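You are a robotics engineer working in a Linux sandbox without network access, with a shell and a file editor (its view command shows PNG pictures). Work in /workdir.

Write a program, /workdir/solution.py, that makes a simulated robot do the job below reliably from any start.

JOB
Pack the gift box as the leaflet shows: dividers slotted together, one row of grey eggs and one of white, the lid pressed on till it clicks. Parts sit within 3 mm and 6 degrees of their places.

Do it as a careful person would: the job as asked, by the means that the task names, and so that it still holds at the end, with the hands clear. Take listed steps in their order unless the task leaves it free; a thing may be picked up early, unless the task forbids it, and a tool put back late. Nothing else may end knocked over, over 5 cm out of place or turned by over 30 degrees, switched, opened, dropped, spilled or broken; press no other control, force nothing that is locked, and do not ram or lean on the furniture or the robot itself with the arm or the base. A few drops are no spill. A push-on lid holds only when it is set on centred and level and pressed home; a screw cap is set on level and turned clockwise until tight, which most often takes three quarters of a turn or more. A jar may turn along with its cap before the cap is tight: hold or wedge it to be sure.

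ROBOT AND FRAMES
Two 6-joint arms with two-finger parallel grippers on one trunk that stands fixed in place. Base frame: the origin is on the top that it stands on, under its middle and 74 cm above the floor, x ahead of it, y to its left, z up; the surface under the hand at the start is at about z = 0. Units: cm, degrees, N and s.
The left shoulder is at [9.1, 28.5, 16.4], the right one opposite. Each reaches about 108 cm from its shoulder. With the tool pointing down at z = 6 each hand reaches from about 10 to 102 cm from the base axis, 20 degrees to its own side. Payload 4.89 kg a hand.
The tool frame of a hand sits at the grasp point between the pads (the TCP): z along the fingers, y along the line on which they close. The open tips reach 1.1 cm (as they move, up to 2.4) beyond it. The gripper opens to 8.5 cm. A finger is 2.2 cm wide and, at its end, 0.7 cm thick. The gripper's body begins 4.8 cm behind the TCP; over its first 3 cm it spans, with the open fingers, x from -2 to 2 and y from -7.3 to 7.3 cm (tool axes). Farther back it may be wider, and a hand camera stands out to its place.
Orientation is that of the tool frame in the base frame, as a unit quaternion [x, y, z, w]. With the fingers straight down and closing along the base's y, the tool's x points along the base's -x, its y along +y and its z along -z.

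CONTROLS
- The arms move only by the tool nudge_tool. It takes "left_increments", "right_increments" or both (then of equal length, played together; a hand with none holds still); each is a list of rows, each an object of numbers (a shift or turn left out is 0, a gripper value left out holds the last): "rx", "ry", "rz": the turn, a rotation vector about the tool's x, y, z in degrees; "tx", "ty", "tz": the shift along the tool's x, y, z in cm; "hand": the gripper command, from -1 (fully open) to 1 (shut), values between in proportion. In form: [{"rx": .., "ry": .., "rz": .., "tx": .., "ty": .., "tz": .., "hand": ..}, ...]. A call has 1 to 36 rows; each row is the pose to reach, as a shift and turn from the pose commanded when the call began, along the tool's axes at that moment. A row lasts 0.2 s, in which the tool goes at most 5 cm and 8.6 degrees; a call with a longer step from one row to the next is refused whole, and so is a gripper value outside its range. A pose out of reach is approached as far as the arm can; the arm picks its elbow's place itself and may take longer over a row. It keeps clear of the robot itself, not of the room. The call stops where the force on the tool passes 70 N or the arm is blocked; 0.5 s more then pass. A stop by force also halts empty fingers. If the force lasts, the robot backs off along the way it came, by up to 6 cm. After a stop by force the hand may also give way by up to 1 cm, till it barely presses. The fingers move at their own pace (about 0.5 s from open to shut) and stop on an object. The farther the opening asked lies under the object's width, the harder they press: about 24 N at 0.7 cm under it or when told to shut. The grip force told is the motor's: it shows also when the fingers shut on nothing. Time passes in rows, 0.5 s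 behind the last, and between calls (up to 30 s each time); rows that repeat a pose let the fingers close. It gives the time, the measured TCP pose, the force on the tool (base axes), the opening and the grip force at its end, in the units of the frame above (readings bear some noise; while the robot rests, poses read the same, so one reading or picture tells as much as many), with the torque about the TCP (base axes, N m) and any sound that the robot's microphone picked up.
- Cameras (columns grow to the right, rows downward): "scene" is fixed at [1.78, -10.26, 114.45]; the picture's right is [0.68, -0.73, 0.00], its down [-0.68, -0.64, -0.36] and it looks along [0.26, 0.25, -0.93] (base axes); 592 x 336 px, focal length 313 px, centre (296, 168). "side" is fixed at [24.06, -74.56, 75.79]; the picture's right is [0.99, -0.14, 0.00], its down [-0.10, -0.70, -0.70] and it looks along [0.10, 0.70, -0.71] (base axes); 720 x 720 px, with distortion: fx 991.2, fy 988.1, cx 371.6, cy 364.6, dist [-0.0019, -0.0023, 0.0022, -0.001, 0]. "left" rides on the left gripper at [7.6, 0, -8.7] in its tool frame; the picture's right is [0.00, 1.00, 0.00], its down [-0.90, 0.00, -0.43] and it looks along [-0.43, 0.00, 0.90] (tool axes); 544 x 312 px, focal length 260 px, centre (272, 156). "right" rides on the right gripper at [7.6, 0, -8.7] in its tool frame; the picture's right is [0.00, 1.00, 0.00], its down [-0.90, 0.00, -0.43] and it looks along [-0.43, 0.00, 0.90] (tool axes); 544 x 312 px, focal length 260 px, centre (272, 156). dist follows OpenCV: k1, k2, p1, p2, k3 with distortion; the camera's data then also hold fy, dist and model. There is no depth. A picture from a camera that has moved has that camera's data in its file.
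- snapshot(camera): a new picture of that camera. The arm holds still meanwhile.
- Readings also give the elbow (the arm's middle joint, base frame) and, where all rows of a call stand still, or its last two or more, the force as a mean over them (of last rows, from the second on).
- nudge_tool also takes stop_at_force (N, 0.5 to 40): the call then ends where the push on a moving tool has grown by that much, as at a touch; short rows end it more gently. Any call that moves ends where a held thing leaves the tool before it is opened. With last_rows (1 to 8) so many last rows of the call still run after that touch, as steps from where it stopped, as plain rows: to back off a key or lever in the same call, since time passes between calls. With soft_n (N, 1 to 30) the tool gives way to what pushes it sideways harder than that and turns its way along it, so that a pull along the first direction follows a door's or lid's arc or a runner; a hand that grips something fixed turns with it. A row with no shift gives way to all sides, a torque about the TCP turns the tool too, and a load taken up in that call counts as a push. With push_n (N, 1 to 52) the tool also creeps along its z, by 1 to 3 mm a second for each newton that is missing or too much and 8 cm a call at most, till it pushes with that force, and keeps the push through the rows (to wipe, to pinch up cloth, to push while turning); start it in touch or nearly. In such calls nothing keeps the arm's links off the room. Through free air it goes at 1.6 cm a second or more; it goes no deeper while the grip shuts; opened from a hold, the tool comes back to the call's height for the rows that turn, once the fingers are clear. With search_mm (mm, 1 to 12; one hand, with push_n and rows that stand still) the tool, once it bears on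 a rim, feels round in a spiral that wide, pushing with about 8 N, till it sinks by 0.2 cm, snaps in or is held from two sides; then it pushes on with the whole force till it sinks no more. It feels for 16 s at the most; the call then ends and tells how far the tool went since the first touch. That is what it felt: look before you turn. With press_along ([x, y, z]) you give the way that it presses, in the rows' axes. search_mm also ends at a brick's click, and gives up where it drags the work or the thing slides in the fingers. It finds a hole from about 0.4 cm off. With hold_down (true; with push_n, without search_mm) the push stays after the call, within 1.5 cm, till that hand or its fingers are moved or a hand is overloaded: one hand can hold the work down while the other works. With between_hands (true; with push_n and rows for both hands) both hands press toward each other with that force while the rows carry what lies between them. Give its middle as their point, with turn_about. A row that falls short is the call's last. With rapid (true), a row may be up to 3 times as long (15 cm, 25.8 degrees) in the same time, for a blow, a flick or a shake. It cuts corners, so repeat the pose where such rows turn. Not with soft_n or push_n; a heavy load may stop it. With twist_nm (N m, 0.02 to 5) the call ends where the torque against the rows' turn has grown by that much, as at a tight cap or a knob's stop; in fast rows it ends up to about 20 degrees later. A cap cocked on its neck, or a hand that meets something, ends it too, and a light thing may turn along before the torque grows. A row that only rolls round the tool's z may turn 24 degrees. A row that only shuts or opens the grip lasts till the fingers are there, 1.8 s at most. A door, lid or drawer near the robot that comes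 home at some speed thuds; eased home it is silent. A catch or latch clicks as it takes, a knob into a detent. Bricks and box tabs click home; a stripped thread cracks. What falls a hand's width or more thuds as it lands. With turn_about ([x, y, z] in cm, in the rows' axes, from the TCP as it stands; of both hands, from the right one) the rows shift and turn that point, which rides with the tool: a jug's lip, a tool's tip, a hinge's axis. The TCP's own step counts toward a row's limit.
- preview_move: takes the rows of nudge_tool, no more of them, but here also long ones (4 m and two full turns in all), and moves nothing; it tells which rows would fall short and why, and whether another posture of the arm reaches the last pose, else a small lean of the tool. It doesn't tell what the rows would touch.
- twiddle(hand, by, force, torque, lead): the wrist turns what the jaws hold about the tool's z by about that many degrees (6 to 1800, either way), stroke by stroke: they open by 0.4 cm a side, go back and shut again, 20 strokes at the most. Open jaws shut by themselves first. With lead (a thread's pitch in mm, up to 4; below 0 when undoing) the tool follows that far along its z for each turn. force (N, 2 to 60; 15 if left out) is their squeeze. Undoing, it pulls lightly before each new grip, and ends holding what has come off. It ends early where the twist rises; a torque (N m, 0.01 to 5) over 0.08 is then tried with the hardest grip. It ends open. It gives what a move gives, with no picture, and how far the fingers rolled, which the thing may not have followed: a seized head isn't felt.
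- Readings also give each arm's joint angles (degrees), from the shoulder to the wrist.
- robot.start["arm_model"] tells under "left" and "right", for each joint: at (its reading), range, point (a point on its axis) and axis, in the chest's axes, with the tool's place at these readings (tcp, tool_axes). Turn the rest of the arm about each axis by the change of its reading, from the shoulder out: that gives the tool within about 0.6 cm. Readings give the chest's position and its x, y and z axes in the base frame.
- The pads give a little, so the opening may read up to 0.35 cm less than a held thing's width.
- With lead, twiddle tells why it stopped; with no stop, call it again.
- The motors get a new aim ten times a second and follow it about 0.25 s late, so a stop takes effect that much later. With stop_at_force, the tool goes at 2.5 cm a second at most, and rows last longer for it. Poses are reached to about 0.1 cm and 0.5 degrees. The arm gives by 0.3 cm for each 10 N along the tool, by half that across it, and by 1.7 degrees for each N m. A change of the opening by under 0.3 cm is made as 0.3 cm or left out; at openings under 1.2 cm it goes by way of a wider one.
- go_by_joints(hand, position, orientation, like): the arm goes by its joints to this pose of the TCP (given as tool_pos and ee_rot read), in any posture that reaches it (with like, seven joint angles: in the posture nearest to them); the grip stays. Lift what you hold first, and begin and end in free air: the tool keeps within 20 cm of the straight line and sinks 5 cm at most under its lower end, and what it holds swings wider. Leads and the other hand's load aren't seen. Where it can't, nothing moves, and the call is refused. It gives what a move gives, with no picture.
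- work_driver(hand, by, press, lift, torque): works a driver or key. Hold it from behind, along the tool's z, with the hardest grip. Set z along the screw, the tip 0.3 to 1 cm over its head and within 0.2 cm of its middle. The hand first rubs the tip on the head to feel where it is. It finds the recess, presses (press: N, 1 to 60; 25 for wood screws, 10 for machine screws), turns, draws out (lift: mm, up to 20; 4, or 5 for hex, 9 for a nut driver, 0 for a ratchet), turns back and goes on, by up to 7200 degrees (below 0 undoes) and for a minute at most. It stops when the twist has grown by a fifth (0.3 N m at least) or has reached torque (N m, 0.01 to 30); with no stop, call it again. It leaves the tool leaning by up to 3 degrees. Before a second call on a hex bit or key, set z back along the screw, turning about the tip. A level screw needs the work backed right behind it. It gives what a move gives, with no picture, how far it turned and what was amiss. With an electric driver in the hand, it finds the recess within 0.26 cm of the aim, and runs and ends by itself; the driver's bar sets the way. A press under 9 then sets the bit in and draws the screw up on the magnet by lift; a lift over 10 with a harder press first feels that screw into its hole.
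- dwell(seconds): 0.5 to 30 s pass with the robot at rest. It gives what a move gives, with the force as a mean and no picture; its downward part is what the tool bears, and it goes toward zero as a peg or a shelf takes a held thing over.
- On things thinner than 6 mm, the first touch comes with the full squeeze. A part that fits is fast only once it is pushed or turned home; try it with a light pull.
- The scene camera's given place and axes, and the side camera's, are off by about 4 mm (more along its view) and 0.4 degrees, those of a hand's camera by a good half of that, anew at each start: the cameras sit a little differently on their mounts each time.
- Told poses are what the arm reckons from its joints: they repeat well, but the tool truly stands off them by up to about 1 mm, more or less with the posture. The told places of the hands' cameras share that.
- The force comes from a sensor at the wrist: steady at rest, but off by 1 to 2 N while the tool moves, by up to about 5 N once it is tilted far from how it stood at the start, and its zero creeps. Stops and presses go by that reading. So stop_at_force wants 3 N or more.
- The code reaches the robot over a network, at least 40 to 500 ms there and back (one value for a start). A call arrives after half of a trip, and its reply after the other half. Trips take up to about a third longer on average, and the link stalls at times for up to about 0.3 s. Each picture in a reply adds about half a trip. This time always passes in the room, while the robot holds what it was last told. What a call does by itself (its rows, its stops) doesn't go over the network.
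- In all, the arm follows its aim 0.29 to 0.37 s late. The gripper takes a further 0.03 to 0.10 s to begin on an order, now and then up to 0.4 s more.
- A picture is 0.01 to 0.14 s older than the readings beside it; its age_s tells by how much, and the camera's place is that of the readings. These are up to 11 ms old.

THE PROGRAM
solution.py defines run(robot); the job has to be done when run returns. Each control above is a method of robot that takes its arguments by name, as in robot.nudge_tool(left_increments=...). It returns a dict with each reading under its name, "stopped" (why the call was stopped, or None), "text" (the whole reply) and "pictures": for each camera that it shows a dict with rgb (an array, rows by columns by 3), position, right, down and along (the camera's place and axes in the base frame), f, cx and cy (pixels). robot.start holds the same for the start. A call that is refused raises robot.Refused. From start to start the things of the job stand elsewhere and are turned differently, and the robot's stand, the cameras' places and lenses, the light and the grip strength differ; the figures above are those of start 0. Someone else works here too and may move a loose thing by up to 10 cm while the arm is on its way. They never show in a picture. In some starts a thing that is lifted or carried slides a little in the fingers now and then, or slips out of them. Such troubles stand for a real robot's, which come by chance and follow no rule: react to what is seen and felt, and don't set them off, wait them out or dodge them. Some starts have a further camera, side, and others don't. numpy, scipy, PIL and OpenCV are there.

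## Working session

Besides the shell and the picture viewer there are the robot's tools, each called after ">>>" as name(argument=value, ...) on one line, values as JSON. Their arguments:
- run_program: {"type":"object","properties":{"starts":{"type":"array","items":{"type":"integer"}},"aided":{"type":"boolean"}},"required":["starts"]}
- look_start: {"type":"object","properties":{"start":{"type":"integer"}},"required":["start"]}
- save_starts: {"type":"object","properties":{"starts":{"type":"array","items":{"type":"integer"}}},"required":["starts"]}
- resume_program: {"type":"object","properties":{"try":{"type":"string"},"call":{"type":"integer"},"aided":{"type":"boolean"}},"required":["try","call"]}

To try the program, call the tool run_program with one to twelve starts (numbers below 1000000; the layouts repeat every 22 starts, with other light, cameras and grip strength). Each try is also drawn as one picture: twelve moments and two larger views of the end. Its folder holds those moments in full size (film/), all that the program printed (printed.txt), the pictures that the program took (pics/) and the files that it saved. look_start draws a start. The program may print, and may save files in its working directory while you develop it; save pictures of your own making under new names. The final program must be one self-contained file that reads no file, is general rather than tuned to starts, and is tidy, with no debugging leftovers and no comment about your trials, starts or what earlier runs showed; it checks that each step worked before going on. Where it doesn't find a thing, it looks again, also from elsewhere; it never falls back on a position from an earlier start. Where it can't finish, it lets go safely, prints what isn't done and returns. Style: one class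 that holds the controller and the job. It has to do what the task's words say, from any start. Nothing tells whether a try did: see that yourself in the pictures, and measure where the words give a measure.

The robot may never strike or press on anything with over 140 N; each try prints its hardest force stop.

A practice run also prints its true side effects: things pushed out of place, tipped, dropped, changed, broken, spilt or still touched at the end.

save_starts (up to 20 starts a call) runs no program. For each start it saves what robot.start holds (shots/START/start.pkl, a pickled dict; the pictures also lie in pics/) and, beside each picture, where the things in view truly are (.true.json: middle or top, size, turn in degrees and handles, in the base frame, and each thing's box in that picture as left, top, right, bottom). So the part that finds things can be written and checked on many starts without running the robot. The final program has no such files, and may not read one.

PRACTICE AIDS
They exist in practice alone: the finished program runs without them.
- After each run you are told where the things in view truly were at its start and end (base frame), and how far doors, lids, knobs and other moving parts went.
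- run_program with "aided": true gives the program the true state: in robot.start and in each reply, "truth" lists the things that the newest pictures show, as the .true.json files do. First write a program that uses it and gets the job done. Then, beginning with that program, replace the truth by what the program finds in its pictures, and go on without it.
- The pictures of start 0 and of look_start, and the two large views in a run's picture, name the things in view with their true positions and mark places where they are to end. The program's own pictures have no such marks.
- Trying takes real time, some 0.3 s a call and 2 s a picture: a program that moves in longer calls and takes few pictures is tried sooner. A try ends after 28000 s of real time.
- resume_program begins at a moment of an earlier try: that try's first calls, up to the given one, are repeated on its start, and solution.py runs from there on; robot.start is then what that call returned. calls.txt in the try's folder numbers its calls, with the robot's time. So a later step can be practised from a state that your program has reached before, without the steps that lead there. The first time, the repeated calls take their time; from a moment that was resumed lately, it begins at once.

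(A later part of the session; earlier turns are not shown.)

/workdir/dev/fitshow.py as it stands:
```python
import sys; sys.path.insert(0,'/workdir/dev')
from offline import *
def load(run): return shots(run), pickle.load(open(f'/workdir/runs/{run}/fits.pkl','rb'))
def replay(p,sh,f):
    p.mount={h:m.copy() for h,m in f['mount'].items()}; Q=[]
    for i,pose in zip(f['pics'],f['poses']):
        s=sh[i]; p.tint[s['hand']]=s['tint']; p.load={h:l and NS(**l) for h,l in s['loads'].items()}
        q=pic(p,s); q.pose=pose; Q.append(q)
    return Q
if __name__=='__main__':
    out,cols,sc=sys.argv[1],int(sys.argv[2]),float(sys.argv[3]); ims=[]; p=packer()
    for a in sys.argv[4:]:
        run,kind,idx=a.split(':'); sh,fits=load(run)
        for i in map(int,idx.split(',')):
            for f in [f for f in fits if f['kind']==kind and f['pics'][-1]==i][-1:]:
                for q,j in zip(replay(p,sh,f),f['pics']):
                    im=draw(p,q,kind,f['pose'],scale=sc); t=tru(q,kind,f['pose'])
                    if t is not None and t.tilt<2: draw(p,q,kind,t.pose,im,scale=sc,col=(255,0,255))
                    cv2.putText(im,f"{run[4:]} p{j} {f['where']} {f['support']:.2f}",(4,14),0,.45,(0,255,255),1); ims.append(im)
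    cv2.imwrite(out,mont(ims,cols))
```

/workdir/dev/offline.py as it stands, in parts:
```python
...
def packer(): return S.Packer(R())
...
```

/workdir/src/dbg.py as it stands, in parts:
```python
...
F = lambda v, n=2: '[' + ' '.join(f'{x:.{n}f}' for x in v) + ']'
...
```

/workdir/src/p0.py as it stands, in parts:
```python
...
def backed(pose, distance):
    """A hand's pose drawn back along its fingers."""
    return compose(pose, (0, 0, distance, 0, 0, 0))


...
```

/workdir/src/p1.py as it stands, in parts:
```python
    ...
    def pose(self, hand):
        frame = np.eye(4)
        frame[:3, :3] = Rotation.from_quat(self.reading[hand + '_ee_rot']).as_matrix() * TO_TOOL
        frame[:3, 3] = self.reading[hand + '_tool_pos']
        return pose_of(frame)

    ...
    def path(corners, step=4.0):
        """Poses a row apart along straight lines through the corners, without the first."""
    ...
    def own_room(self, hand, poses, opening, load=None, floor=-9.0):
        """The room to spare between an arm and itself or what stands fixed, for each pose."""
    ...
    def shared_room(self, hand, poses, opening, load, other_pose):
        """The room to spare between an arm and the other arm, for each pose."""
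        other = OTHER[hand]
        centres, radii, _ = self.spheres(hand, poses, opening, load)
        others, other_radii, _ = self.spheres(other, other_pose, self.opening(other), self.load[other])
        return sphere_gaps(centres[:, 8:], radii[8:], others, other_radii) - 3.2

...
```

>>> run_program(starts=[0,3], aided=true)

```text
start 0: the program ran to its end; ended at 1090 s after 450 calls; force stops 0; side effects: none; picture: runs/011_start0/film.png
truly, at the start (base frame, cm): gift box middle [30.4, 0.1, 1.7], turned 103.0 degrees; long divider middle [48.9, -25.0, 2.4], turned -87.0 degrees; short divider middle [40.5, -25.4, 2.4], turned -87.0 degrees; short divider middle [44.7, -25.2, 2.4], turned -87.0 degrees; grey duck egg middle [34.9, 40.1, 2.3], turned -92.0 degrees; grey duck egg middle [45.5, 26.6, 2.3], turned 21.0 degrees; grey duck egg middle [7.9, 26.6, 2.3], turned 161.0 degrees; white duck egg middle [21.4, 45.3, 2.3], turned -128.0 degrees; white duck egg middle [16.9, 16.0, 2.3], turned 25.0 degrees; white duck egg middle [44.7, 5.4, 2.3], turned 56.0 degrees; clear lid middle [15.2, -26.8, 3.1], turned 163.0 degrees; leaflet middle [64.1, 0.0, 13.3], turned -90.0 degrees; divider stand middle [44.7, -25.2, 1.0], turned -87.0 degrees
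truly, at the end (base frame, cm): gift box middle [30.4, 0.3, 1.7], turned 103.0 degrees; long divider middle [30.3, 0.2, 1.8], turned -77.0 degrees; short divider middle [31.1, -2.8, 1.8], turned -168.0 degrees; short divider middle [29.7, 3.2, 1.8], turned -168.0 degrees; grey duck egg middle [26.3, 5.8, 2.7], turned -80.0 degrees; grey duck egg middle [29.2, -6.4, 2.7], turned 103.0 degrees; grey duck egg middle [27.8, -0.4, 2.7], turned 103.0 degrees; white duck egg middle [32.9, 0.8, 2.7], turned -78.0 degrees; white duck egg middle [31.5, 7.0, 2.7], turned 105.0 degrees; white duck egg middle [34.3, -5.2, 2.7], turned 103.0 degrees; clear lid middle [30.4, 0.3, 5.1], turned 103.0 degrees; egg flat middle [32.2, 27.0, 0.6], turned -90.0 degrees; divider stand middle [44.7, -25.2, 1.0], turned -87.0 degrees; leaflet middle [64.1, 0.0, 13.3], turned -90.0 degrees
Setback: the short divider is no longer where it was seen.
Setback: the short divider is no longer where it was seen.
Setback: the short divider is no longer where it was seen.
Setback: the right arm fell short.

start 3: the program ran to its end; ended at 1201 s after 518 calls; force stops 0; side effects: none; picture: runs/011_start3/film.png
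truly, at the start (base frame, cm): gift box middle [33.4, -4.1, 1.7], turned 178.0 degrees; long divider middle [49.0, -31.8, 2.4], turned -88.0 degrees; short divider middle [40.6, -32.1, 2.4], turned -88.0 degrees; short divider middle [44.8, -32.0, 2.4], turned -88.0 degrees; grey duck egg middle [11.9, 23.1, 2.3], turned 127.0 degrees; grey duck egg middle [43.3, 35.4, 2.3], turned 123.0 degrees; grey duck egg middle [18.7, 3.2, 2.3], turned 86.0 degrees; white duck egg middle [47.5, 6.7, 2.3], turned -17.0 degrees; white duck egg middle [10.9, 8.5, 2.3], turned -77.0 degrees; white duck egg middle [33.5, -25.0, 2.3], turned -6.0 degrees; clear lid middle [25.4, -40.1, 3.1], turned -40.0 degrees; leaflet middle [63.7, -7.1, 13.3], turned -93.0 degrees; divider stand middle [44.8, -32.0, 1.0], turned -88.0 degrees; egg flat middle [32.2, 17.0, 0.6], turned -90.0 degrees
truly, at the end (base frame, cm): gift box middle [33.9, -4.1, 1.7], turned 178.0 degrees; long divider middle [33.8, -4.1, 1.8], turned -3.0 degrees; short divider middle [37.0, -4.2, 1.8], turned -92.0 degrees; short divider middle [30.7, -3.9, 1.8], turned -92.0 degrees; grey duck egg middle [33.9, -1.5, 2.7], turned 178.0 degrees; grey duck egg middle [27.6, -1.2, 2.7], turned -178.0 degrees; grey duck egg middle [40.1, -1.7, 2.7], turned -3.0 degrees; white duck egg middle [27.5, -6.5, 2.7], turned -2.0 degrees; white duck egg middle [33.8, -6.7, 2.7], turned -4.0 degrees; white duck egg middle [40.0, -7.0, 2.7], turned -2.0 degrees; clear lid middle [33.9, -4.1, 5.1], turned -2.0 degrees; divider stand middle [44.9, -31.9, 1.0], turned -87.0 degrees; leaflet middle [63.7, -7.1, 13.3], turned -93.0 degrees; egg flat middle [32.2, 17.0, 0.6], turned -90.0 degrees
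Setback: the long divider slipped out of the right hand.
```

```bash
cd /workdir && cat > dev/lg.sh <<'E'
for r in "$@"; do echo "#### $r"; grep -E "SETBACK|misfit [a-z]+ [0-9i]|lower (False|True)| NO [01]|set_right|hand_over|survey \[|calibrate (left|right)|snap|thud" /workdir/runs/$r/log.txt | grep -v "take_stock lid" | sed 's/ cpu [0-9]*$//; s/  */ /g' | cut -c1-170; done
E
sh dev/lg.sh 011_start0 011_start3
```

```text
#### 011_start0
 55.8 c27 p10 calibrate left [30.44 0.14 0.00 102.97 0.00 0.00] err [0.03 -0.05 0.00 -0.03] tilt 0 [-7.55 0.14 8.79 89.78 0.41 154.68]
 91.2 c39 p14 calibrate right [30.45 0.13 0.00 103.19 0.00 0.00] err [0.02 -0.05 0.00 0.19] tilt 0 [-7.64 -0.01 8.64 90.09 0.02 154.55]
 91.2 c39 p14 survey [54.5 -0.0 0.0 0.8 0.0 0.0]
 168.9 c70 p24 lower True off [-0.05 0.07 -0.03 -0.15 0.05 0.06]
 189.4 c78 p26 misfit long 0.34 [0.06 0.04 0.17 -179.73 0.01 0.13] true [-0.10 0.02 0.00 0.00]
 257.9 c107 p36 lower True off [-0.01 0.07 0.20 -0.25 -0.06 -0.26]
 281.5 c116 p38 misfit short 0.32 [-0.01 -0.03 0.16 179.61 0.06 -0.27] true [0.02 0.05 0.00 -1.00]
 318.5 c131 p44 fill/grasp short n1 NO 0.40 [44.5 -25.3 2.7 -86.6 0.0 -10.6] err [0.07 -0.20 0.28 0.35] tilt 0
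 318.5 c131 p44 SETBACK in ['fill', 'grasp'] the short divider is no longer where it was seen
 378.2 c155 p53 fill/grasp short n1 NO 0.48 [44.7 -25.5 2.6 92.8 0.0 0.1] err [-0.32 0.06 0.24 -0.18] tilt 0
 378.2 c155 p53 SETBACK in ['fill', 'grasp'] the short divider is no longer where it was seen
 444.2 c179 p62 fill/grasp short n1 NO 0.45 [44.7 -26.1 2.7 93.7 -0.0 -0.9] err [-0.87 0.06 0.32 0.67] tilt 0
 444.2 c179 p62 SETBACK in ['fill', 'grasp'] the short divider is no longer where it was seen
 540.1 c220 p77 lower True off [-0.01 -0.02 0.12 -0.16 -0.55 -0.18]
 563.4 c229 p79 misfit short 0.29 [-0.01 0.07 0.15 179.57 0.13 -0.20] true [0.03 0.15 0.00 -1.00]
 598.1 c245 p84 lower True off [-0.04 -0.00 1.20 -0.21 0.09 -0.06]
 619.5 c253 p86 misfit grey 0.23 [-0.07 -0.00 0.18 0.41 0.00 0.00] true [0.00 0.06 0.05 0.00]
 653.4 c269 p91 lower True off [-0.06 0.02 1.30 -0.09 -0.21 0.05]
 668.9 c276 p93 misfit grey 0.45 [0.03 -0.03 0.16 177.31 0.00 0.00] true [-0.00 0.04 0.05 -3.00]
 711.3 c293 p98 lower True off [0.03 -0.01 1.62 0.21 -0.09 0.04]
 726.9 c300 p100 misfit grey 0.56 [-0.14 0.09 0.26 -178.74 0.00 0.00] true [-0.10 0.07 0.05 1.00]
 762.0 c316 p105 lower True off [-0.01 0.07 1.13 0.20 -0.35 0.37]
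 777.4 c323 p107 misfit white 0.45 [-0.05 -0.01 0.36 0.33 0.00 0.00] true [0.02 0.06 0.05 1.00]
 814.1 c340 p112 lower True off [-0.00 0.03 1.15 0.17 0.02 -0.22]
 829.3 c347 p114 misfit white 0.39 [0.04 -0.06 0.31 2.16 0.00 0.00] true [0.02 0.04 0.05 2.00]
 842.7 c352 p115 SETBACK in ['fill', 'grasp'] the right arm fell short
 897.4 c376 p123 lower True off [0.03 -0.00 1.22 -0.09 -0.03 0.11]
 917.2 c384 p125 misfit white 0.45 [0.02 0.02 0.36 -0.56 0.00 0.00] true [-0.08 0.07 0.05 -1.00]
 932.6 c390 p127 misfit grey 0.42 [-0.08 0.01 0.34 0.26 0.00 0.00] true [0.00 0.06 0.05 0.00]
 948.4 c396 p129 misfit grey 0.30 [0.05 0.08 0.22 -1.74 0.00 0.00] true [0.02 0.14 0.05 -3.00]
 964.1 c402 p131 misfit grey 0.51 [-0.12 0.09 0.30 1.75 0.00 0.00] true [-0.10 0.07 0.05 1.00]
 980.2 c408 p133 misfit white 0.42 [0.01 -0.01 0.34 0.50 0.00 0.00] true [0.02 0.06 0.05 1.00]
 996.3 c414 p135 misfit white 0.37 [0.03 -0.05 0.29 2.24 0.00 0.00] true [0.02 0.04 0.05 2.00]
1012.2 c420 p137 misfit white 0.39 [0.01 0.02 0.31 -0.48 0.00 0.00] true [-0.08 0.07 0.05 -1.00]
1068.6 c442 p143 stop ['lower'] left {'stop_at_force': 28} [30.34 0.36 9.17 -77.50 -0.82 0.81] snap 
1068.6 c442 p143 lower True off [0.06 -0.05 0.08 0.30 -0.37 0.19]
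1089.4 c450 p145 misfit lid 0.04 [-0.02 0.08 -0.04 -179.39 -0.25 0.66] true [0.00 0.00 -0.00 0.00]
#### 011_start3
 51.5 c25 p10 calibrate left [33.38 -4.11 0.00 -2.03 0.00 0.00] err [-0.02 -0.01 0.00 -0.03] tilt 0 [-7.28 -0.12 8.50 90.12 -0.24 154.63]
 83.4 c36 p14 calibrate right [33.43 -4.12 0.00 -1.98 0.00 0.00] err [0.03 -0.02 0.00 0.02] tilt 0 [-7.54 0.20 8.63 90.14 -0.36 154.63]
 83.4 c36 p14 survey [53.8 -6.4 0.0 -2.3 0.0 0.0]
 154.0 c67 p24 lower True off [-0.07 -0.06 0.03 -0.16 -0.16 -0.24]
 182.3 c77 p26 misfit long 0.85 [-0.38 0.03 0.16 -179.85 0.16 -0.32] true [-0.00 0.00 0.00 0.00]
 200.1 c84 p29 study/take_stock short n3 NO 0.45 [44.3 -27.2 1.0 36.3 -24.7 -59.4] err [4.80 0.41 -1.39 -55.72] tilt 0
 236.4 c101 p35 study/take_stock short n3 NO 0.31 [47.0 -29.5 -0.9 -29.5 29.5 -49.3] err [-2.43 2.22 -3.27 58.54] tilt 0
 255.1 c107 p37 misfit long 0.77 [0.34 -0.07 0.17 -0.07 -0.02 0.27] true [0.00 0.00 0.00 0.00]
 313.7 c134 p47 lower True off [-0.08 0.06 -0.02 0.21 0.99 0.30]
 334.4 c142 p49 misfit short 0.34 [0.01 0.01 0.17 -179.56 -0.02 0.25] true [0.09 -0.02 0.00 0.00]
 400.8 c170 p59 lower True off [0.01 0.00 0.05 -0.09 0.03 -0.26]
 425.8 c179 p61 misfit short 0.35 [-0.03 -0.06 0.18 0.27 -0.25 -0.12] true [-0.04 0.02 0.00 1.00]
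 465.6 c196 p66 lower True off [-0.11 -0.01 1.46 -0.06 0.20 0.09]
 480.7 c203 p68 misfit grey 0.48 [-0.11 0.02 0.29 2.85 0.00 0.00] true [-0.18 -0.05 0.05 4.00]
 523.7 c221 p73 lower True off [0.00 0.03 1.32 0.24 0.07 0.06]
 544.7 c229 p75 misfit grey 0.86 [0.10 0.02 0.17 -174.86 0.00 0.00] true [0.11 0.02 0.05 6.00]
 565.3 c240 p79 set_right/measure box n1 OK 0.85 [33.6 -4.2 0.0 -2.5 0.0 0.0] err [-0.03 -0.06 0.00 0.49] tilt 0
 565.3 c240 p79 set_right/measure grey n1 OK 0.85 [39.7 -1.8 2.7 -176.1 0.0 0.0] err [0.30 0.02 -0.20 0.85] tilt 0
 569.0 c242 p79 lower True off [0.01 0.03 -0.00 0.06 0.01 -0.02]
 590.3 c250 p81 misfit grey 1.06 [0.31 -0.05 0.20 179.60 0.00 0.00] true [0.22 -0.08 0.05 -1.00]
 611.1 c261 p85 set_right/measure box n1 OK 0.82 [33.6 -4.2 0.0 -2.3 0.0 0.0] err [-0.02 -0.08 0.00 0.72] tilt 0
 611.1 c261 p85 set_right/measure grey n1 OK 0.76 [39.8 -1.8 2.6 178.0 0.0 0.0] err [0.39 -0.02 -0.33 2.03] tilt 0
 614.8 c263 p85 lower True off [-0.06 0.02 0.06 -0.15 0.12 0.34]
 636.1 c271 p87 misfit grey 0.83 [0.25 -0.00 0.34 177.31 0.00 0.00] true [0.22 -0.08 0.05 -1.00]
 670.0 c288 p92 lower True off [-0.05 0.02 1.20 -0.08 -0.23 -0.06]
 691.0 c296 p94 misfit grey 0.99 [0.10 -0.00 0.47 -5.95 0.00 0.00] true [0.06 -0.01 0.05 -7.00]
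 711.5 c307 p98 set_right/measure box n1 OK 0.93 [33.8 -4.2 0.0 -2.4 0.0 0.0] err [0.13 -0.05 0.00 0.61] tilt 0
 711.5 c307 p98 set_right/measure grey n1 OK 0.88 [34.1 -1.6 2.6 -8.0 -0.1 0.0] err [0.17 -0.05 -0.06 -0.00] tilt 0
 715.3 c309 p98 lower True off [-0.00 -0.03 0.01 0.25 0.45 -0.13]
 730.4 c316 p100 misfit grey 0.56 [-0.03 0.02 0.44 -0.92 0.00 0.00] true [-0.04 -0.02 0.05 -0.00]
 764.3 c332 p105 lower True off [-0.02 -0.04 0.93 0.03 0.02 -0.23]
 779.4 c339 p107 misfit white 0.14 [-0.04 -0.01 0.00 0.84 0.00 0.00] true [0.09 -0.11 0.05 0.00]
 811.6 c355 p112 lower True off [-0.03 -0.02 0.79 -0.11 -0.24 -0.34]
 826.9 c362 p114 misfit white 0.34 [-0.06 -0.07 0.22 2.06 0.00 0.00] true [-0.01 -0.06 0.05 1.00]
 858.3 c378 p119 lower True off [-0.04 -0.05 1.46 -0.26 -0.03 -0.01]
 879.3 c386 p121 misfit white 0.83 [-0.09 -0.15 0.41 5.00 0.00 0.00] true [-0.05 -0.19 0.05 5.00]
 899.1 c397 p125 set_right/measure box n1 OK 0.71 [33.8 -4.2 0.0 -2.6 0.0 0.0] err [0.12 0.03 0.00 0.45] tilt 0
 899.1 c397 p125 set_right/measure white n1 OK 0.75 [33.6 -6.9 2.9 6.5 0.0 0.0] err [0.00 0.01 0.05 1.47] tilt 0
 903.0 c399 p125 lower True off [-0.03 0.06 0.03 0.07 0.11 -0.02]
 919.8 c406 p127 misfit white 0.42 [0.01 0.05 0.34 -1.36 0.00 0.00] true [0.03 0.12 0.05 -1.00]
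 935.2 c412 p129 misfit grey 0.60 [-0.11 0.03 0.33 3.58 0.00 0.00] true [-0.19 0.05 0.05 4.00]
 950.8 c418 p131 misfit grey 0.91 [0.27 0.06 0.17 0.60 0.00 0.00] true [0.21 0.12 0.05 -1.00]
 969.9 c429 p135 set_right/measure box n1 OK 0.90 [33.8 -4.1 0.0 -2.4 0.0 0.0] err [0.13 0.06 0.00 0.62] tilt 0
 969.9 c429 p135 set_right/measure grey n1 OK 0.91 [40.5 -1.7 2.7 1.1 -0.1 0.0] err [0.15 0.01 -0.05 1.05] tilt 0
 973.6 c431 p135 lower True off [-0.06 -0.05 0.01 -0.41 0.01 0.02]
 989.9 c438 p137 misfit grey 0.30 [-0.09 0.02 0.15 0.15 0.00 0.00] true [-0.09 0.11 0.05 0.00]
1005.4 c444 p139 misfit grey 0.54 [-0.04 0.01 0.43 -0.54 0.00 0.00] true [-0.04 0.08 0.05 -0.00]
1021.0 c450 p141 misfit white 0.24 [-0.01 -0.01 0.18 1.41 0.00 0.00] true [0.09 -0.01 0.05 1.00]
1036.5 c456 p143 misfit white 0.36 [-0.07 -0.08 0.18 0.53 0.00 0.00] true [-0.02 0.04 0.05 1.00]
1052.0 c462 p145 misfit white 0.49 [0.00 0.06 0.39 -0.92 0.00 0.00] true [0.03 0.12 0.05 -1.00]
1115.2 c484 p151 lower False off [0.06 -0.03 1.60 -0.19 0.40 -0.13]
1143.9 c496 p154 lower False off [0.06 -0.07 1.66 -0.06 -0.13 -0.17]
1176.3 c509 p157 stop ['lower'] left {'stop_at_force': 28} [33.83 -4.06 9.84 -2.27 -3.11 -0.86] snap 
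1176.3 c509 p157 lower True off [0.04 -0.14 -0.02 0.06 0.41 -0.50]
1200.0 c518 p159 misfit lid 0.00 [0.07 0.12 -0.00 -0.11 0.09 0.91] true [0.00 0.00 -0.00 0.00]
```

View /workdir/runs/011_start3/film.png

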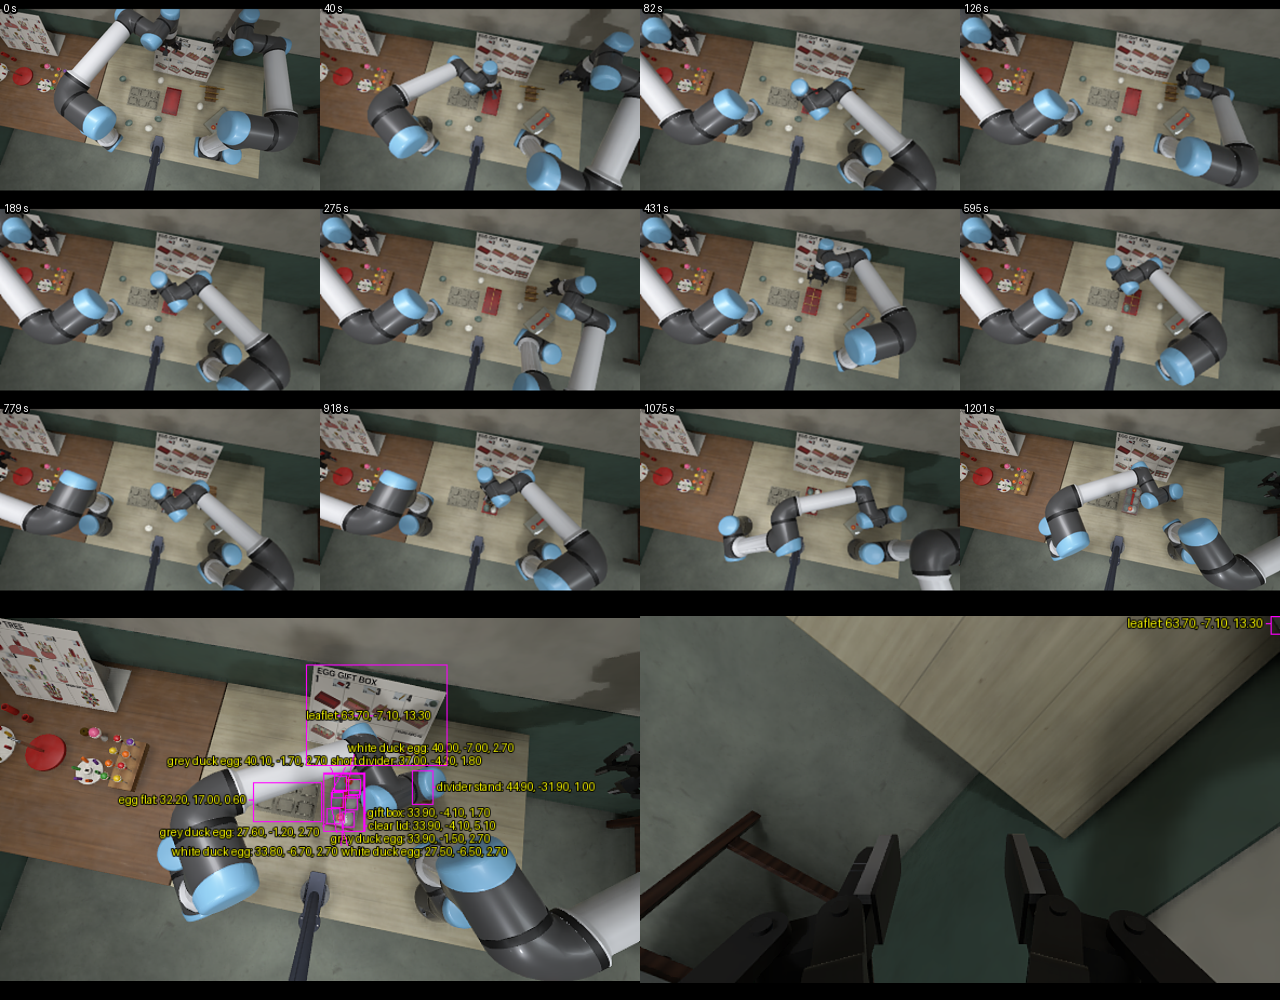

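```bash
cd /workdir && grep -n -B8 -A14 "fell short" runs/011_start0/log.txt | cut -c1-200; echo; grep -n -A16 "misfit long 0.85" runs/011_start3/log.txt | cut -c1-200;  grep -n -B6 -A3 "slipped" runs/011_start3/log.txt | cut -c1-200; tail -42 runs/011_start3/log.txt | cut -c1-200
```

```text
263- 809.4 c338 p112     align/measure white n1 OK 0.89 [31.5 6.9 6.4 102.6 0.1 0.1] err [-0.08 -0.08 -0.01 -1.38] tilt 1
264- 814.1 c340 p112 lower True off [-0.00 0.03 1.15 0.17 0.02 -0.22] cpu 0
265- 829.3 c347 p114     fill/misfit box n2 OK 0.91 [30.3 0.2 0.0 103.4 0.0 0.0] err [-0.06 0.02 0.00 0.36] tilt 0
266- 829.3 c347 p114     fill/misfit white n2 OK 0.99 [31.4 7.0 3.0 105.5 0.0 0.0] err [-0.02 -0.04 0.26 0.52] tilt 0
267- 829.3 c347 p114 misfit white 0.39 [0.04 -0.06 0.31 2.16 0.00 0.00] true [0.02 0.04 0.05 2.00] cpu 1
268- 829.3 c347 p114 fill ======== white (6.26, -2.62) True cpu 3
269- 829.3 c347 p114 choose white right grip [0.0 0.0 1.9 180.0 0.0 0.0] play 2.0 cost -3.1 direct True cpu 1
270- 841.0 c351 p115     fill/approach white n1 OK 1.00 [21.5 45.3 2.3 51.4 0.0 0.0] err [0.08 -0.04 0.06 -0.65] tilt 0
271: 842.7 c352 p115 SETBACK in ['fill', 'grasp'] the right arm fell short
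272- 865.9 c360 p118 take_stock 
273-        lid [15.4 -26.7 0.0 -16.5 0.0 -0.0] err [0.17 0.11 0.03 0.46] tilt 0
274-        white [21.5 45.3 2.2 51.5 0.0 0.0] err [0.07 -0.12 -0.01 -0.51] tilt 0 cpu 0
275- 865.9 c360 p118 choose white right grip [-0.0 -0.4 1.7 90.0 -12.0 0.0] play 2.0 cost -2.6 direct True cpu 1
276- 871.2 c363 p119     fill/approach white n1 OK 1.00 [21.5 45.3 2.3 50.9 0.0 0.0] err [0.07 -0.10 0.04 -1.09] tilt 0
277- 875.1 c365 p120     fill/grasp white n1 OK 0.95 [21.5 45.3 2.3 51.2 0.0 0.0] err [0.05 -0.08 0.01 -0.76] tilt 0
278- 880.1 c368 p121     fill/grasp white n1 OK 0.87 [21.4 45.4 2.2 56.5 0.0 0.0] err [0.05 0.03 -0.06 4.48] tilt 0
279- 882.7 c369 p121 grasp opening 5.37 [0.04 0.00 -1.93 -84.77 1.26 -11.92] cpu 0
280- 888.8 c372 p122     align/measure box n1 OK 0.76 [30.3 0.2 0.0 103.5 0.0 0.0] err [-0.07 -0.03 0.00 0.54] tilt 0
281- 888.8 c372 p122     align/measure white n1 OK 0.87 [33.0 1.0 10.6 102.1 -0.1 0.1] err [0.09 -0.03 0.03 3.08] tilt 1
282- 892.6 c374 p123     align/measure box n1 OK 0.75 [30.3 0.2 0.0 103.4 0.0 0.0] err [-0.08 -0.03 0.00 0.44] tilt 0
283- 892.6 c374 p123     align/measure white n1 OK 0.88 [32.9 0.9 6.4 101.1 -0.2 -0.2] err [0.08 -0.06 0.01 1.13] tilt 1
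284- 897.4 c376 p123 lower True off [0.03 -0.00 1.22 -0.09 -0.03 0.11] cpu 0
285- 917.2 c384 p125     fill/misfit box n2 OK 1.00 [30.3 0.2 0.0 103.4 0.0 0.0] err [-0.05 0.02 0.00 0.37] tilt 0

53: 182.3 c77 p26 misfit long 0.85 [-0.38 0.03 0.16 -179.85 0.16 -0.32] true [-0.00 0.00 0.00 0.00] cpu 1
54- 200.1 c84 p29     fill/study box n3 OK 0.89 [33.6 -4.2 0.0 -2.1 0.0 0.0] err [0.00 -0.07 0.00 -0.12] tilt 0
55- 200.1 c84 p29     study/take_stock long n3 OK 0.83 [33.7 -4.3 2.0 -2.0 -0.1 -7.1] err [0.08 -0.21 0.25 0.01] tilt 0
56- 200.1 c84 p29     study/take_stock short n3 NO 0.45 [44.3 -27.2 1.0 36.3 -24.7 -59.4] err [4.80 0.41 -1.39 -55.72] tilt 0
57- 200.1 c84 p29     study/take_stock lid n3 NO 0.15 [32.3 -0.9 -0.9 -2.2 0.2 -21.6] err [-19.95 34.45 -0.86 37.83] tilt 0
58- 200.1 c84 p29 take_stock 
59-        grey [43.3 35.4 2.3 -58.2 0.0 0.0] err [0.05 -0.01 0.08 -1.23] tilt 0
60-        grey [18.7 3.2 2.4 -96.2 0.0 0.0] err [0.01 0.03 0.12 -2.25] tilt 0
61-        grey [11.9 23.2 2.4 -50.7 0.0 0.0] err [-0.08 0.05 0.13 2.33] tilt 0
62-        white [33.5 -24.8 2.3 -5.1 0.0 0.0] err [-0.06 0.18 0.04 0.90] tilt 0
63-        white [11.0 8.7 2.3 -77.0 0.0 0.0] err [-0.13 0.17 0.05 -0.01] tilt 0
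64-        white [47.4 6.8 2.3 -17.5 0.0 0.0] err [-0.14 0.06 0.03 -0.50] tilt 0
65-        lid [25.5 -40.1 -0.2 -39.6 0.0 0.0] err [0.05 0.07 -0.23 0.37] tilt 0
66-        short [45.1 -32.0 2.2 -87.7 0.0 29.3] err [-0.02 0.23 -0.18 0.27] tilt 0
67-        short [40.6 -32.1 2.4 -87.1 0.0 -0.0] err [0.05 -0.06 0.01 0.87] tilt 0
68-        long [33.7 -4.3 2.0 -2.0 0.0 -0.0] err [0.08 -0.21 0.25 0.01] tilt 0 cpu 2
69- 200.1 c84 p29 choose long right grip [-1.9 0.0 2.4 0.0 0.0 0.0] play 2.0 cost -8.3 direct True cpu 0
1005.4 c444 p139     fill/misfit grey n2 OK 0.93 [33.8 -1.6 3.1 -3.0 0.0 0.0] err [0.05 -0.07 0.38 -0.04] tilt 0
1005.4 c444 p139 misfit grey 0.54 [-0.04 0.01 0.43 -0.54 0.00 0.00] true [-0.04 0.08 0.05 -0.00] cpu 0
1005.4 c444 p139 fill ======== grey (0, 2.62) True cpu 0
1021.0 c450 p141     fill/misfit box n2 OK 0.99 [33.8 -4.2 0.0 -2.6 0.0 0.0] err [0.07 0.03 0.00 0.40] tilt 0
1021.0 c450 p141     fill/misfit white n2 OK 0.93 [27.4 -6.5 2.8 -1.2 0.0 0.0] err [-0.01 -0.02 0.13 0.81] tilt 0
1021.0 c450 p141 misfit white 0.24 [-0.01 -0.01 0.18 1.41 0.00 0.00] true [0.09 -0.01 0.05 1.00] cpu 0
1021.0 c450 p141 fill ======== white (-6.26, -2.62) True cpu 0
1036.5 c456 p143     fill/misfit box n2 OK 0.98 [33.7 -4.2 0.0 -2.5 0.0 0.0] err [0.04 0.04 0.00 0.52] tilt 0
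1036.5 c456 p143     fill/misfit white n2 OK 1.00 [39.8 -7.1 2.8 -1.9 0.0 0.0] err [0.01 -0.03 0.13 0.05] tilt 0
1036.5 c456 p143 misfit white 0.36 [-0.07 -0.08 0.18 0.53 0.00 0.00] true [-0.02 0.04 0.05 1.00] cpu 0
1036.5 c456 p143 fill ======== white (6.26, -2.62) True cpu 0
1052.0 c462 p145     fill/misfit box n2 OK 0.99 [33.8 -4.2 0.0 -2.5 0.0 0.0] err [0.05 0.05 0.00 0.45] tilt 0
1052.0 c462 p145     fill/misfit white n2 OK 1.00 [33.6 -6.7 3.0 -3.5 0.0 0.0] err [0.04 -0.01 0.34 0.53] tilt 0
1052.0 c462 p145 misfit white 0.49 [0.00 0.06 0.39 -0.92 0.00 0.00] true [0.03 0.12 0.05 -1.00] cpu 0
1052.0 c462 p145 fill ======== white (0, -2.62) True cpu 0
1052.0 c462 p145 choose lid left grip [0.0 0.0 7.1 0.0 0.0 0.0] play 2.0 cost -7.1 direct True cpu 0
1074.8 c467 p146     fill/approach lid n1 OK 0.87 [25.4 -40.1 0.0 -39.8 -0.5 0.0] err [-0.03 -0.04 0.04 0.18] tilt 0
1078.9 c469 p147     fill/grasp lid n1 OK 0.88 [25.3 -40.1 0.1 -39.8 0.9 0.1] err [-0.07 -0.06 0.15 0.20] tilt 0
1083.9 c472 p148     fill/grasp lid n1 OK 0.90 [25.3 -40.1 0.1 -39.8 0.7 0.3] err [-0.08 -0.03 0.08 0.21] tilt 0
1086.0 c473 p148 grasp opening 1.59 [-0.02 0.00 -7.19 -0.00 0.21 0.00] cpu 0
1106.4 c480 p150     align/measure lid n1 OK 0.90 [33.6 -4.2 9.3 -2.7 1.7 0.3] err [-0.12 -0.10 -0.07 0.30] tilt 1
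1106.4 c480 p150     align/measure lid n1 OK 0.72 [33.4 -3.9 9.3 -2.5 1.7 0.3] err [-0.28 0.14 -0.07 0.47] tilt 1
1106.4 c480 p150     align/measure box n1 OK 0.52 [33.9 -4.4 0.0 -2.6 0.0 0.0] err [0.20 -0.23 0.00 0.40] tilt 0
1111.1 c482 p151     align/measure lid n1 OK 0.91 [33.9 -4.5 4.4 -2.3 0.0 -0.4] err [0.02 -0.06 -0.06 -0.33] tilt 2
1115.2 c484 p151     stop ['lower'] left {'stop_at_force': 6} [33.90 -4.40 11.49 -2.75 -1.37 0.03]  
1115.2 c484 p151 lower False off [0.06 -0.03 1.60 -0.19 0.40 -0.13] cpu 0
1134.9 c492 p153     align/measure lid n1 OK 0.90 [33.8 -4.4 10.0 -2.8 0.7 -0.1] err [-0.02 -0.12 0.01 0.16] tilt 1
1134.9 c492 p153     align/measure lid n1 OK 0.75 [33.6 -4.2 10.0 -2.5 0.7 -0.1] err [-0.22 0.11 0.01 0.49] tilt 1
1134.9 c492 p153     align/measure box n1 OK 0.52 [33.9 -4.4 0.0 -2.7 0.0 0.0] err [0.22 -0.22 0.00 0.27] tilt 0
1139.8 c494 p154     align/measure lid n1 OK 0.91 [33.9 -4.4 4.4 -2.2 0.3 0.2] err [-0.03 -0.10 0.01 -0.20] tilt 2
1143.9 c496 p154     stop ['lower'] left {'stop_at_force': 6} [33.82 -4.42 11.54 -2.75 -2.75 0.07]  
1143.9 c496 p154 lower False off [0.06 -0.07 1.66 -0.06 -0.13 -0.17] cpu 0
1163.6 c504 p156     align/measure lid n1 OK 0.90 [33.9 -4.3 10.2 -2.5 -0.4 1.0] err [-0.01 -0.01 0.08 0.46] tilt 1
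1163.6 c504 p156     align/measure lid n1 OK 0.71 [33.9 -4.3 10.2 -2.8 -0.4 1.0] err [-0.02 -0.05 0.08 0.24] tilt 1
1163.6 c504 p156     align/measure box n1 OK 0.51 [33.8 -4.1 0.0 -2.2 0.0 0.0] err [-0.02 0.08 0.00 0.80] tilt 0
1168.7 c506 p157     align/measure lid n1 OK 0.88 [33.7 -4.1 4.2 -2.1 1.3 -0.2] err [-0.05 -0.05 -0.05 -0.13] tilt 1
1173.6 c508 p157     stop ['lower'] left {'stop_at_force': 6} [33.81 -4.04 10.05 -2.27 -3.00 -0.86]  
1176.3 c509 p157     stop ['lower'] left {'stop_at_force': 28} [33.83 -4.06 9.84 -2.27 -3.11 -0.86] snap 
1176.3 c509 p157 lower True off [0.04 -0.14 -0.02 0.06 0.41 -0.50] cpu 0
1200.0 c518 p159     fill/misfit lid n2 OK 0.87 [33.9 -4.0 2.0 -2.3 0.1 0.9] err [-0.04 0.09 -0.00 -0.31] tilt 0
1200.0 c518 p159 misfit lid 0.00 [0.07 0.12 -0.00 -0.11 0.09 0.91] true [0.00 0.00 -0.00 0.00] cpu 1
1200.0 c518 p159 fill ======== lid (0, 0) True cpu 5
```

```bash
cd /workdir && python dev/fitshow.py /tmp/a.png 2 1.6 011_start3:lid:149,150 011_start3:box:149 011_start0:lid:139,140 011_start0:box:139; sed -n '70,82p' runs/011_start3/log.txt | cut -c1-200; grep -n "align/measure" runs/011_start0/log.txt | tail -6| cut -c1-200; python - <<'E'
import sys; sys.path.insert(0,'/workdir/dev')
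from fitshow import *
sh,fits=load('011_start0')
p=packer()
for i in (115,116):
    r=sh[i]['reading']; p.reading=r; print(i,S.F(p.pose('right')),r['right_joint angles'],S.F(p.pose('left')),r['left_joint angles'], r.get('stopped'))
p.reading=sh[115]['reading']
for d in (0,-3,-5.5,-10): 
    g=S.backed(p.pose('right'),d); print(d,p.own_room('right',g,6.5),p.shared_room('right',g,6.5,None,p.pose('left')))
E
```

```text
 208.8 c87 p30     fill/approach long n1 OK 0.54 [33.7 -4.1 2.0 -2.0 -0.0 0.1] err [0.14 0.03 0.25 0.03] tilt 0
 212.8 c89 p31     fill/grasp long n1 OK 0.83 [33.7 -4.2 2.0 -2.2 0.0 0.0] err [0.12 -0.10 0.25 -0.15] tilt 0
 217.8 c92 p32     fill/grasp long n1 OK 0.98 [33.7 -4.2 2.0 -1.9 -0.0 0.4] err [0.12 -0.06 0.25 0.05] tilt 0
 219.6 c93 p32 grasp opening 0.3 [1.89 0.00 -2.40 0.00 0.31 0.00] cpu 0
 221.2 c94 p32     stop ['fill'] right {} [31.84 -4.16 10.89 -2.41 -0.34 0.12]  stopped in row 5 (right hand): the held thing left the tool; the commanded pose is now the measured one
 236.4 c101 p35     study/take_stock long n3 OK 0.81 [33.7 -4.1 2.1 -2.2 -0.1 6.9] err [0.10 0.13 0.26 -0.18] tilt 0
 236.4 c101 p35     study/take_stock short n3 NO 0.31 [47.0 -29.5 -0.9 -29.5 29.5 -49.3] err [-2.43 2.22 -3.27 58.54] tilt 0
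 236.4 c101 p35     study/take_stock lid n3 NO 0.07 [34.7 -7.5 -0.6 -1.3 -2.1 -2.8] err [-13.86 30.93 -0.63 38.72] tilt 0
 236.4 c101 p35 take_stock 
        grey [43.3 35.4 2.3 -58.2 0.0 0.0] err [0.05 -0.01 0.08 -1.23] tilt 0
        grey [18.7 3.2 2.4 -96.2 0.0 0.0] err [0.01 0.03 0.12 -2.25] tilt 0
        grey [11.9 23.2 2.4 -50.7 0.0 0.0] err [-0.08 0.05 0.13 2.33] tilt 0
        white [33.5 -24.8 2.3 -5.1 0.0 0.0] err [-0.06 0.18 0.04 0.90] tilt 0
282: 892.6 c374 p123     align/measure box n1 OK 0.75 [30.3 0.2 0.0 103.4 0.0 0.0] err [-0.08 -0.03 0.00 0.44] tilt 0
283: 892.6 c374 p123     align/measure white n1 OK 0.88 [32.9 0.9 6.4 101.1 -0.2 -0.2] err [0.08 -0.06 0.01 1.13] tilt 1
318:1056.2 c437 p142     align/measure lid n1 OK 0.85 [30.3 0.2 10.1 -76.6 0.2 -0.4] err [-0.00 0.05 0.06 0.43] tilt 1
319:1056.2 c437 p142     align/measure lid n1 OK 0.90 [30.1 0.2 10.1 -75.4 0.2 -0.4] err [-0.03 -0.18 0.06 1.58] tilt 1
320:1056.2 c437 p142     align/measure box n1 OK 0.58 [30.5 0.3 0.0 102.4 0.0 0.0] err [-0.04 -0.19 0.00 -0.65] tilt 0
321:1061.3 c439 p143     align/measure lid n1 OK 0.79 [30.5 0.3 4.4 -77.5 -0.2 -0.4] err [0.03 0.01 0.07 0.49] tilt 1
115 [21.86 44.00 14.50 -131.84 0.36 0.04] [70.8, 60.8, 0.0, 27.1, 88.2, 90.1, -157.4] [49.98 39.91 39.95 14.93 0.08 0.24] [-14.9, -9.1, 0.0, 90.6, 81.4, 90.2, 0.1] None
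116 [22.56 39.57 23.89 -81.43 11.88 0.08] [67.5, 42.0, 0.0, 51.2, 103.5, 83.9, 149.4] [49.99 39.90 39.95 14.93 0.08 0.24] [-14.9, -9.1, 0.0, 90.6, 81.4, 90.2, 0.1] None
0 [0.74] [0.53]
-3 [0.74] [-0.13]
-5.5 [0.7] [-0.15]
-10 [0.56] [-1.11]
```

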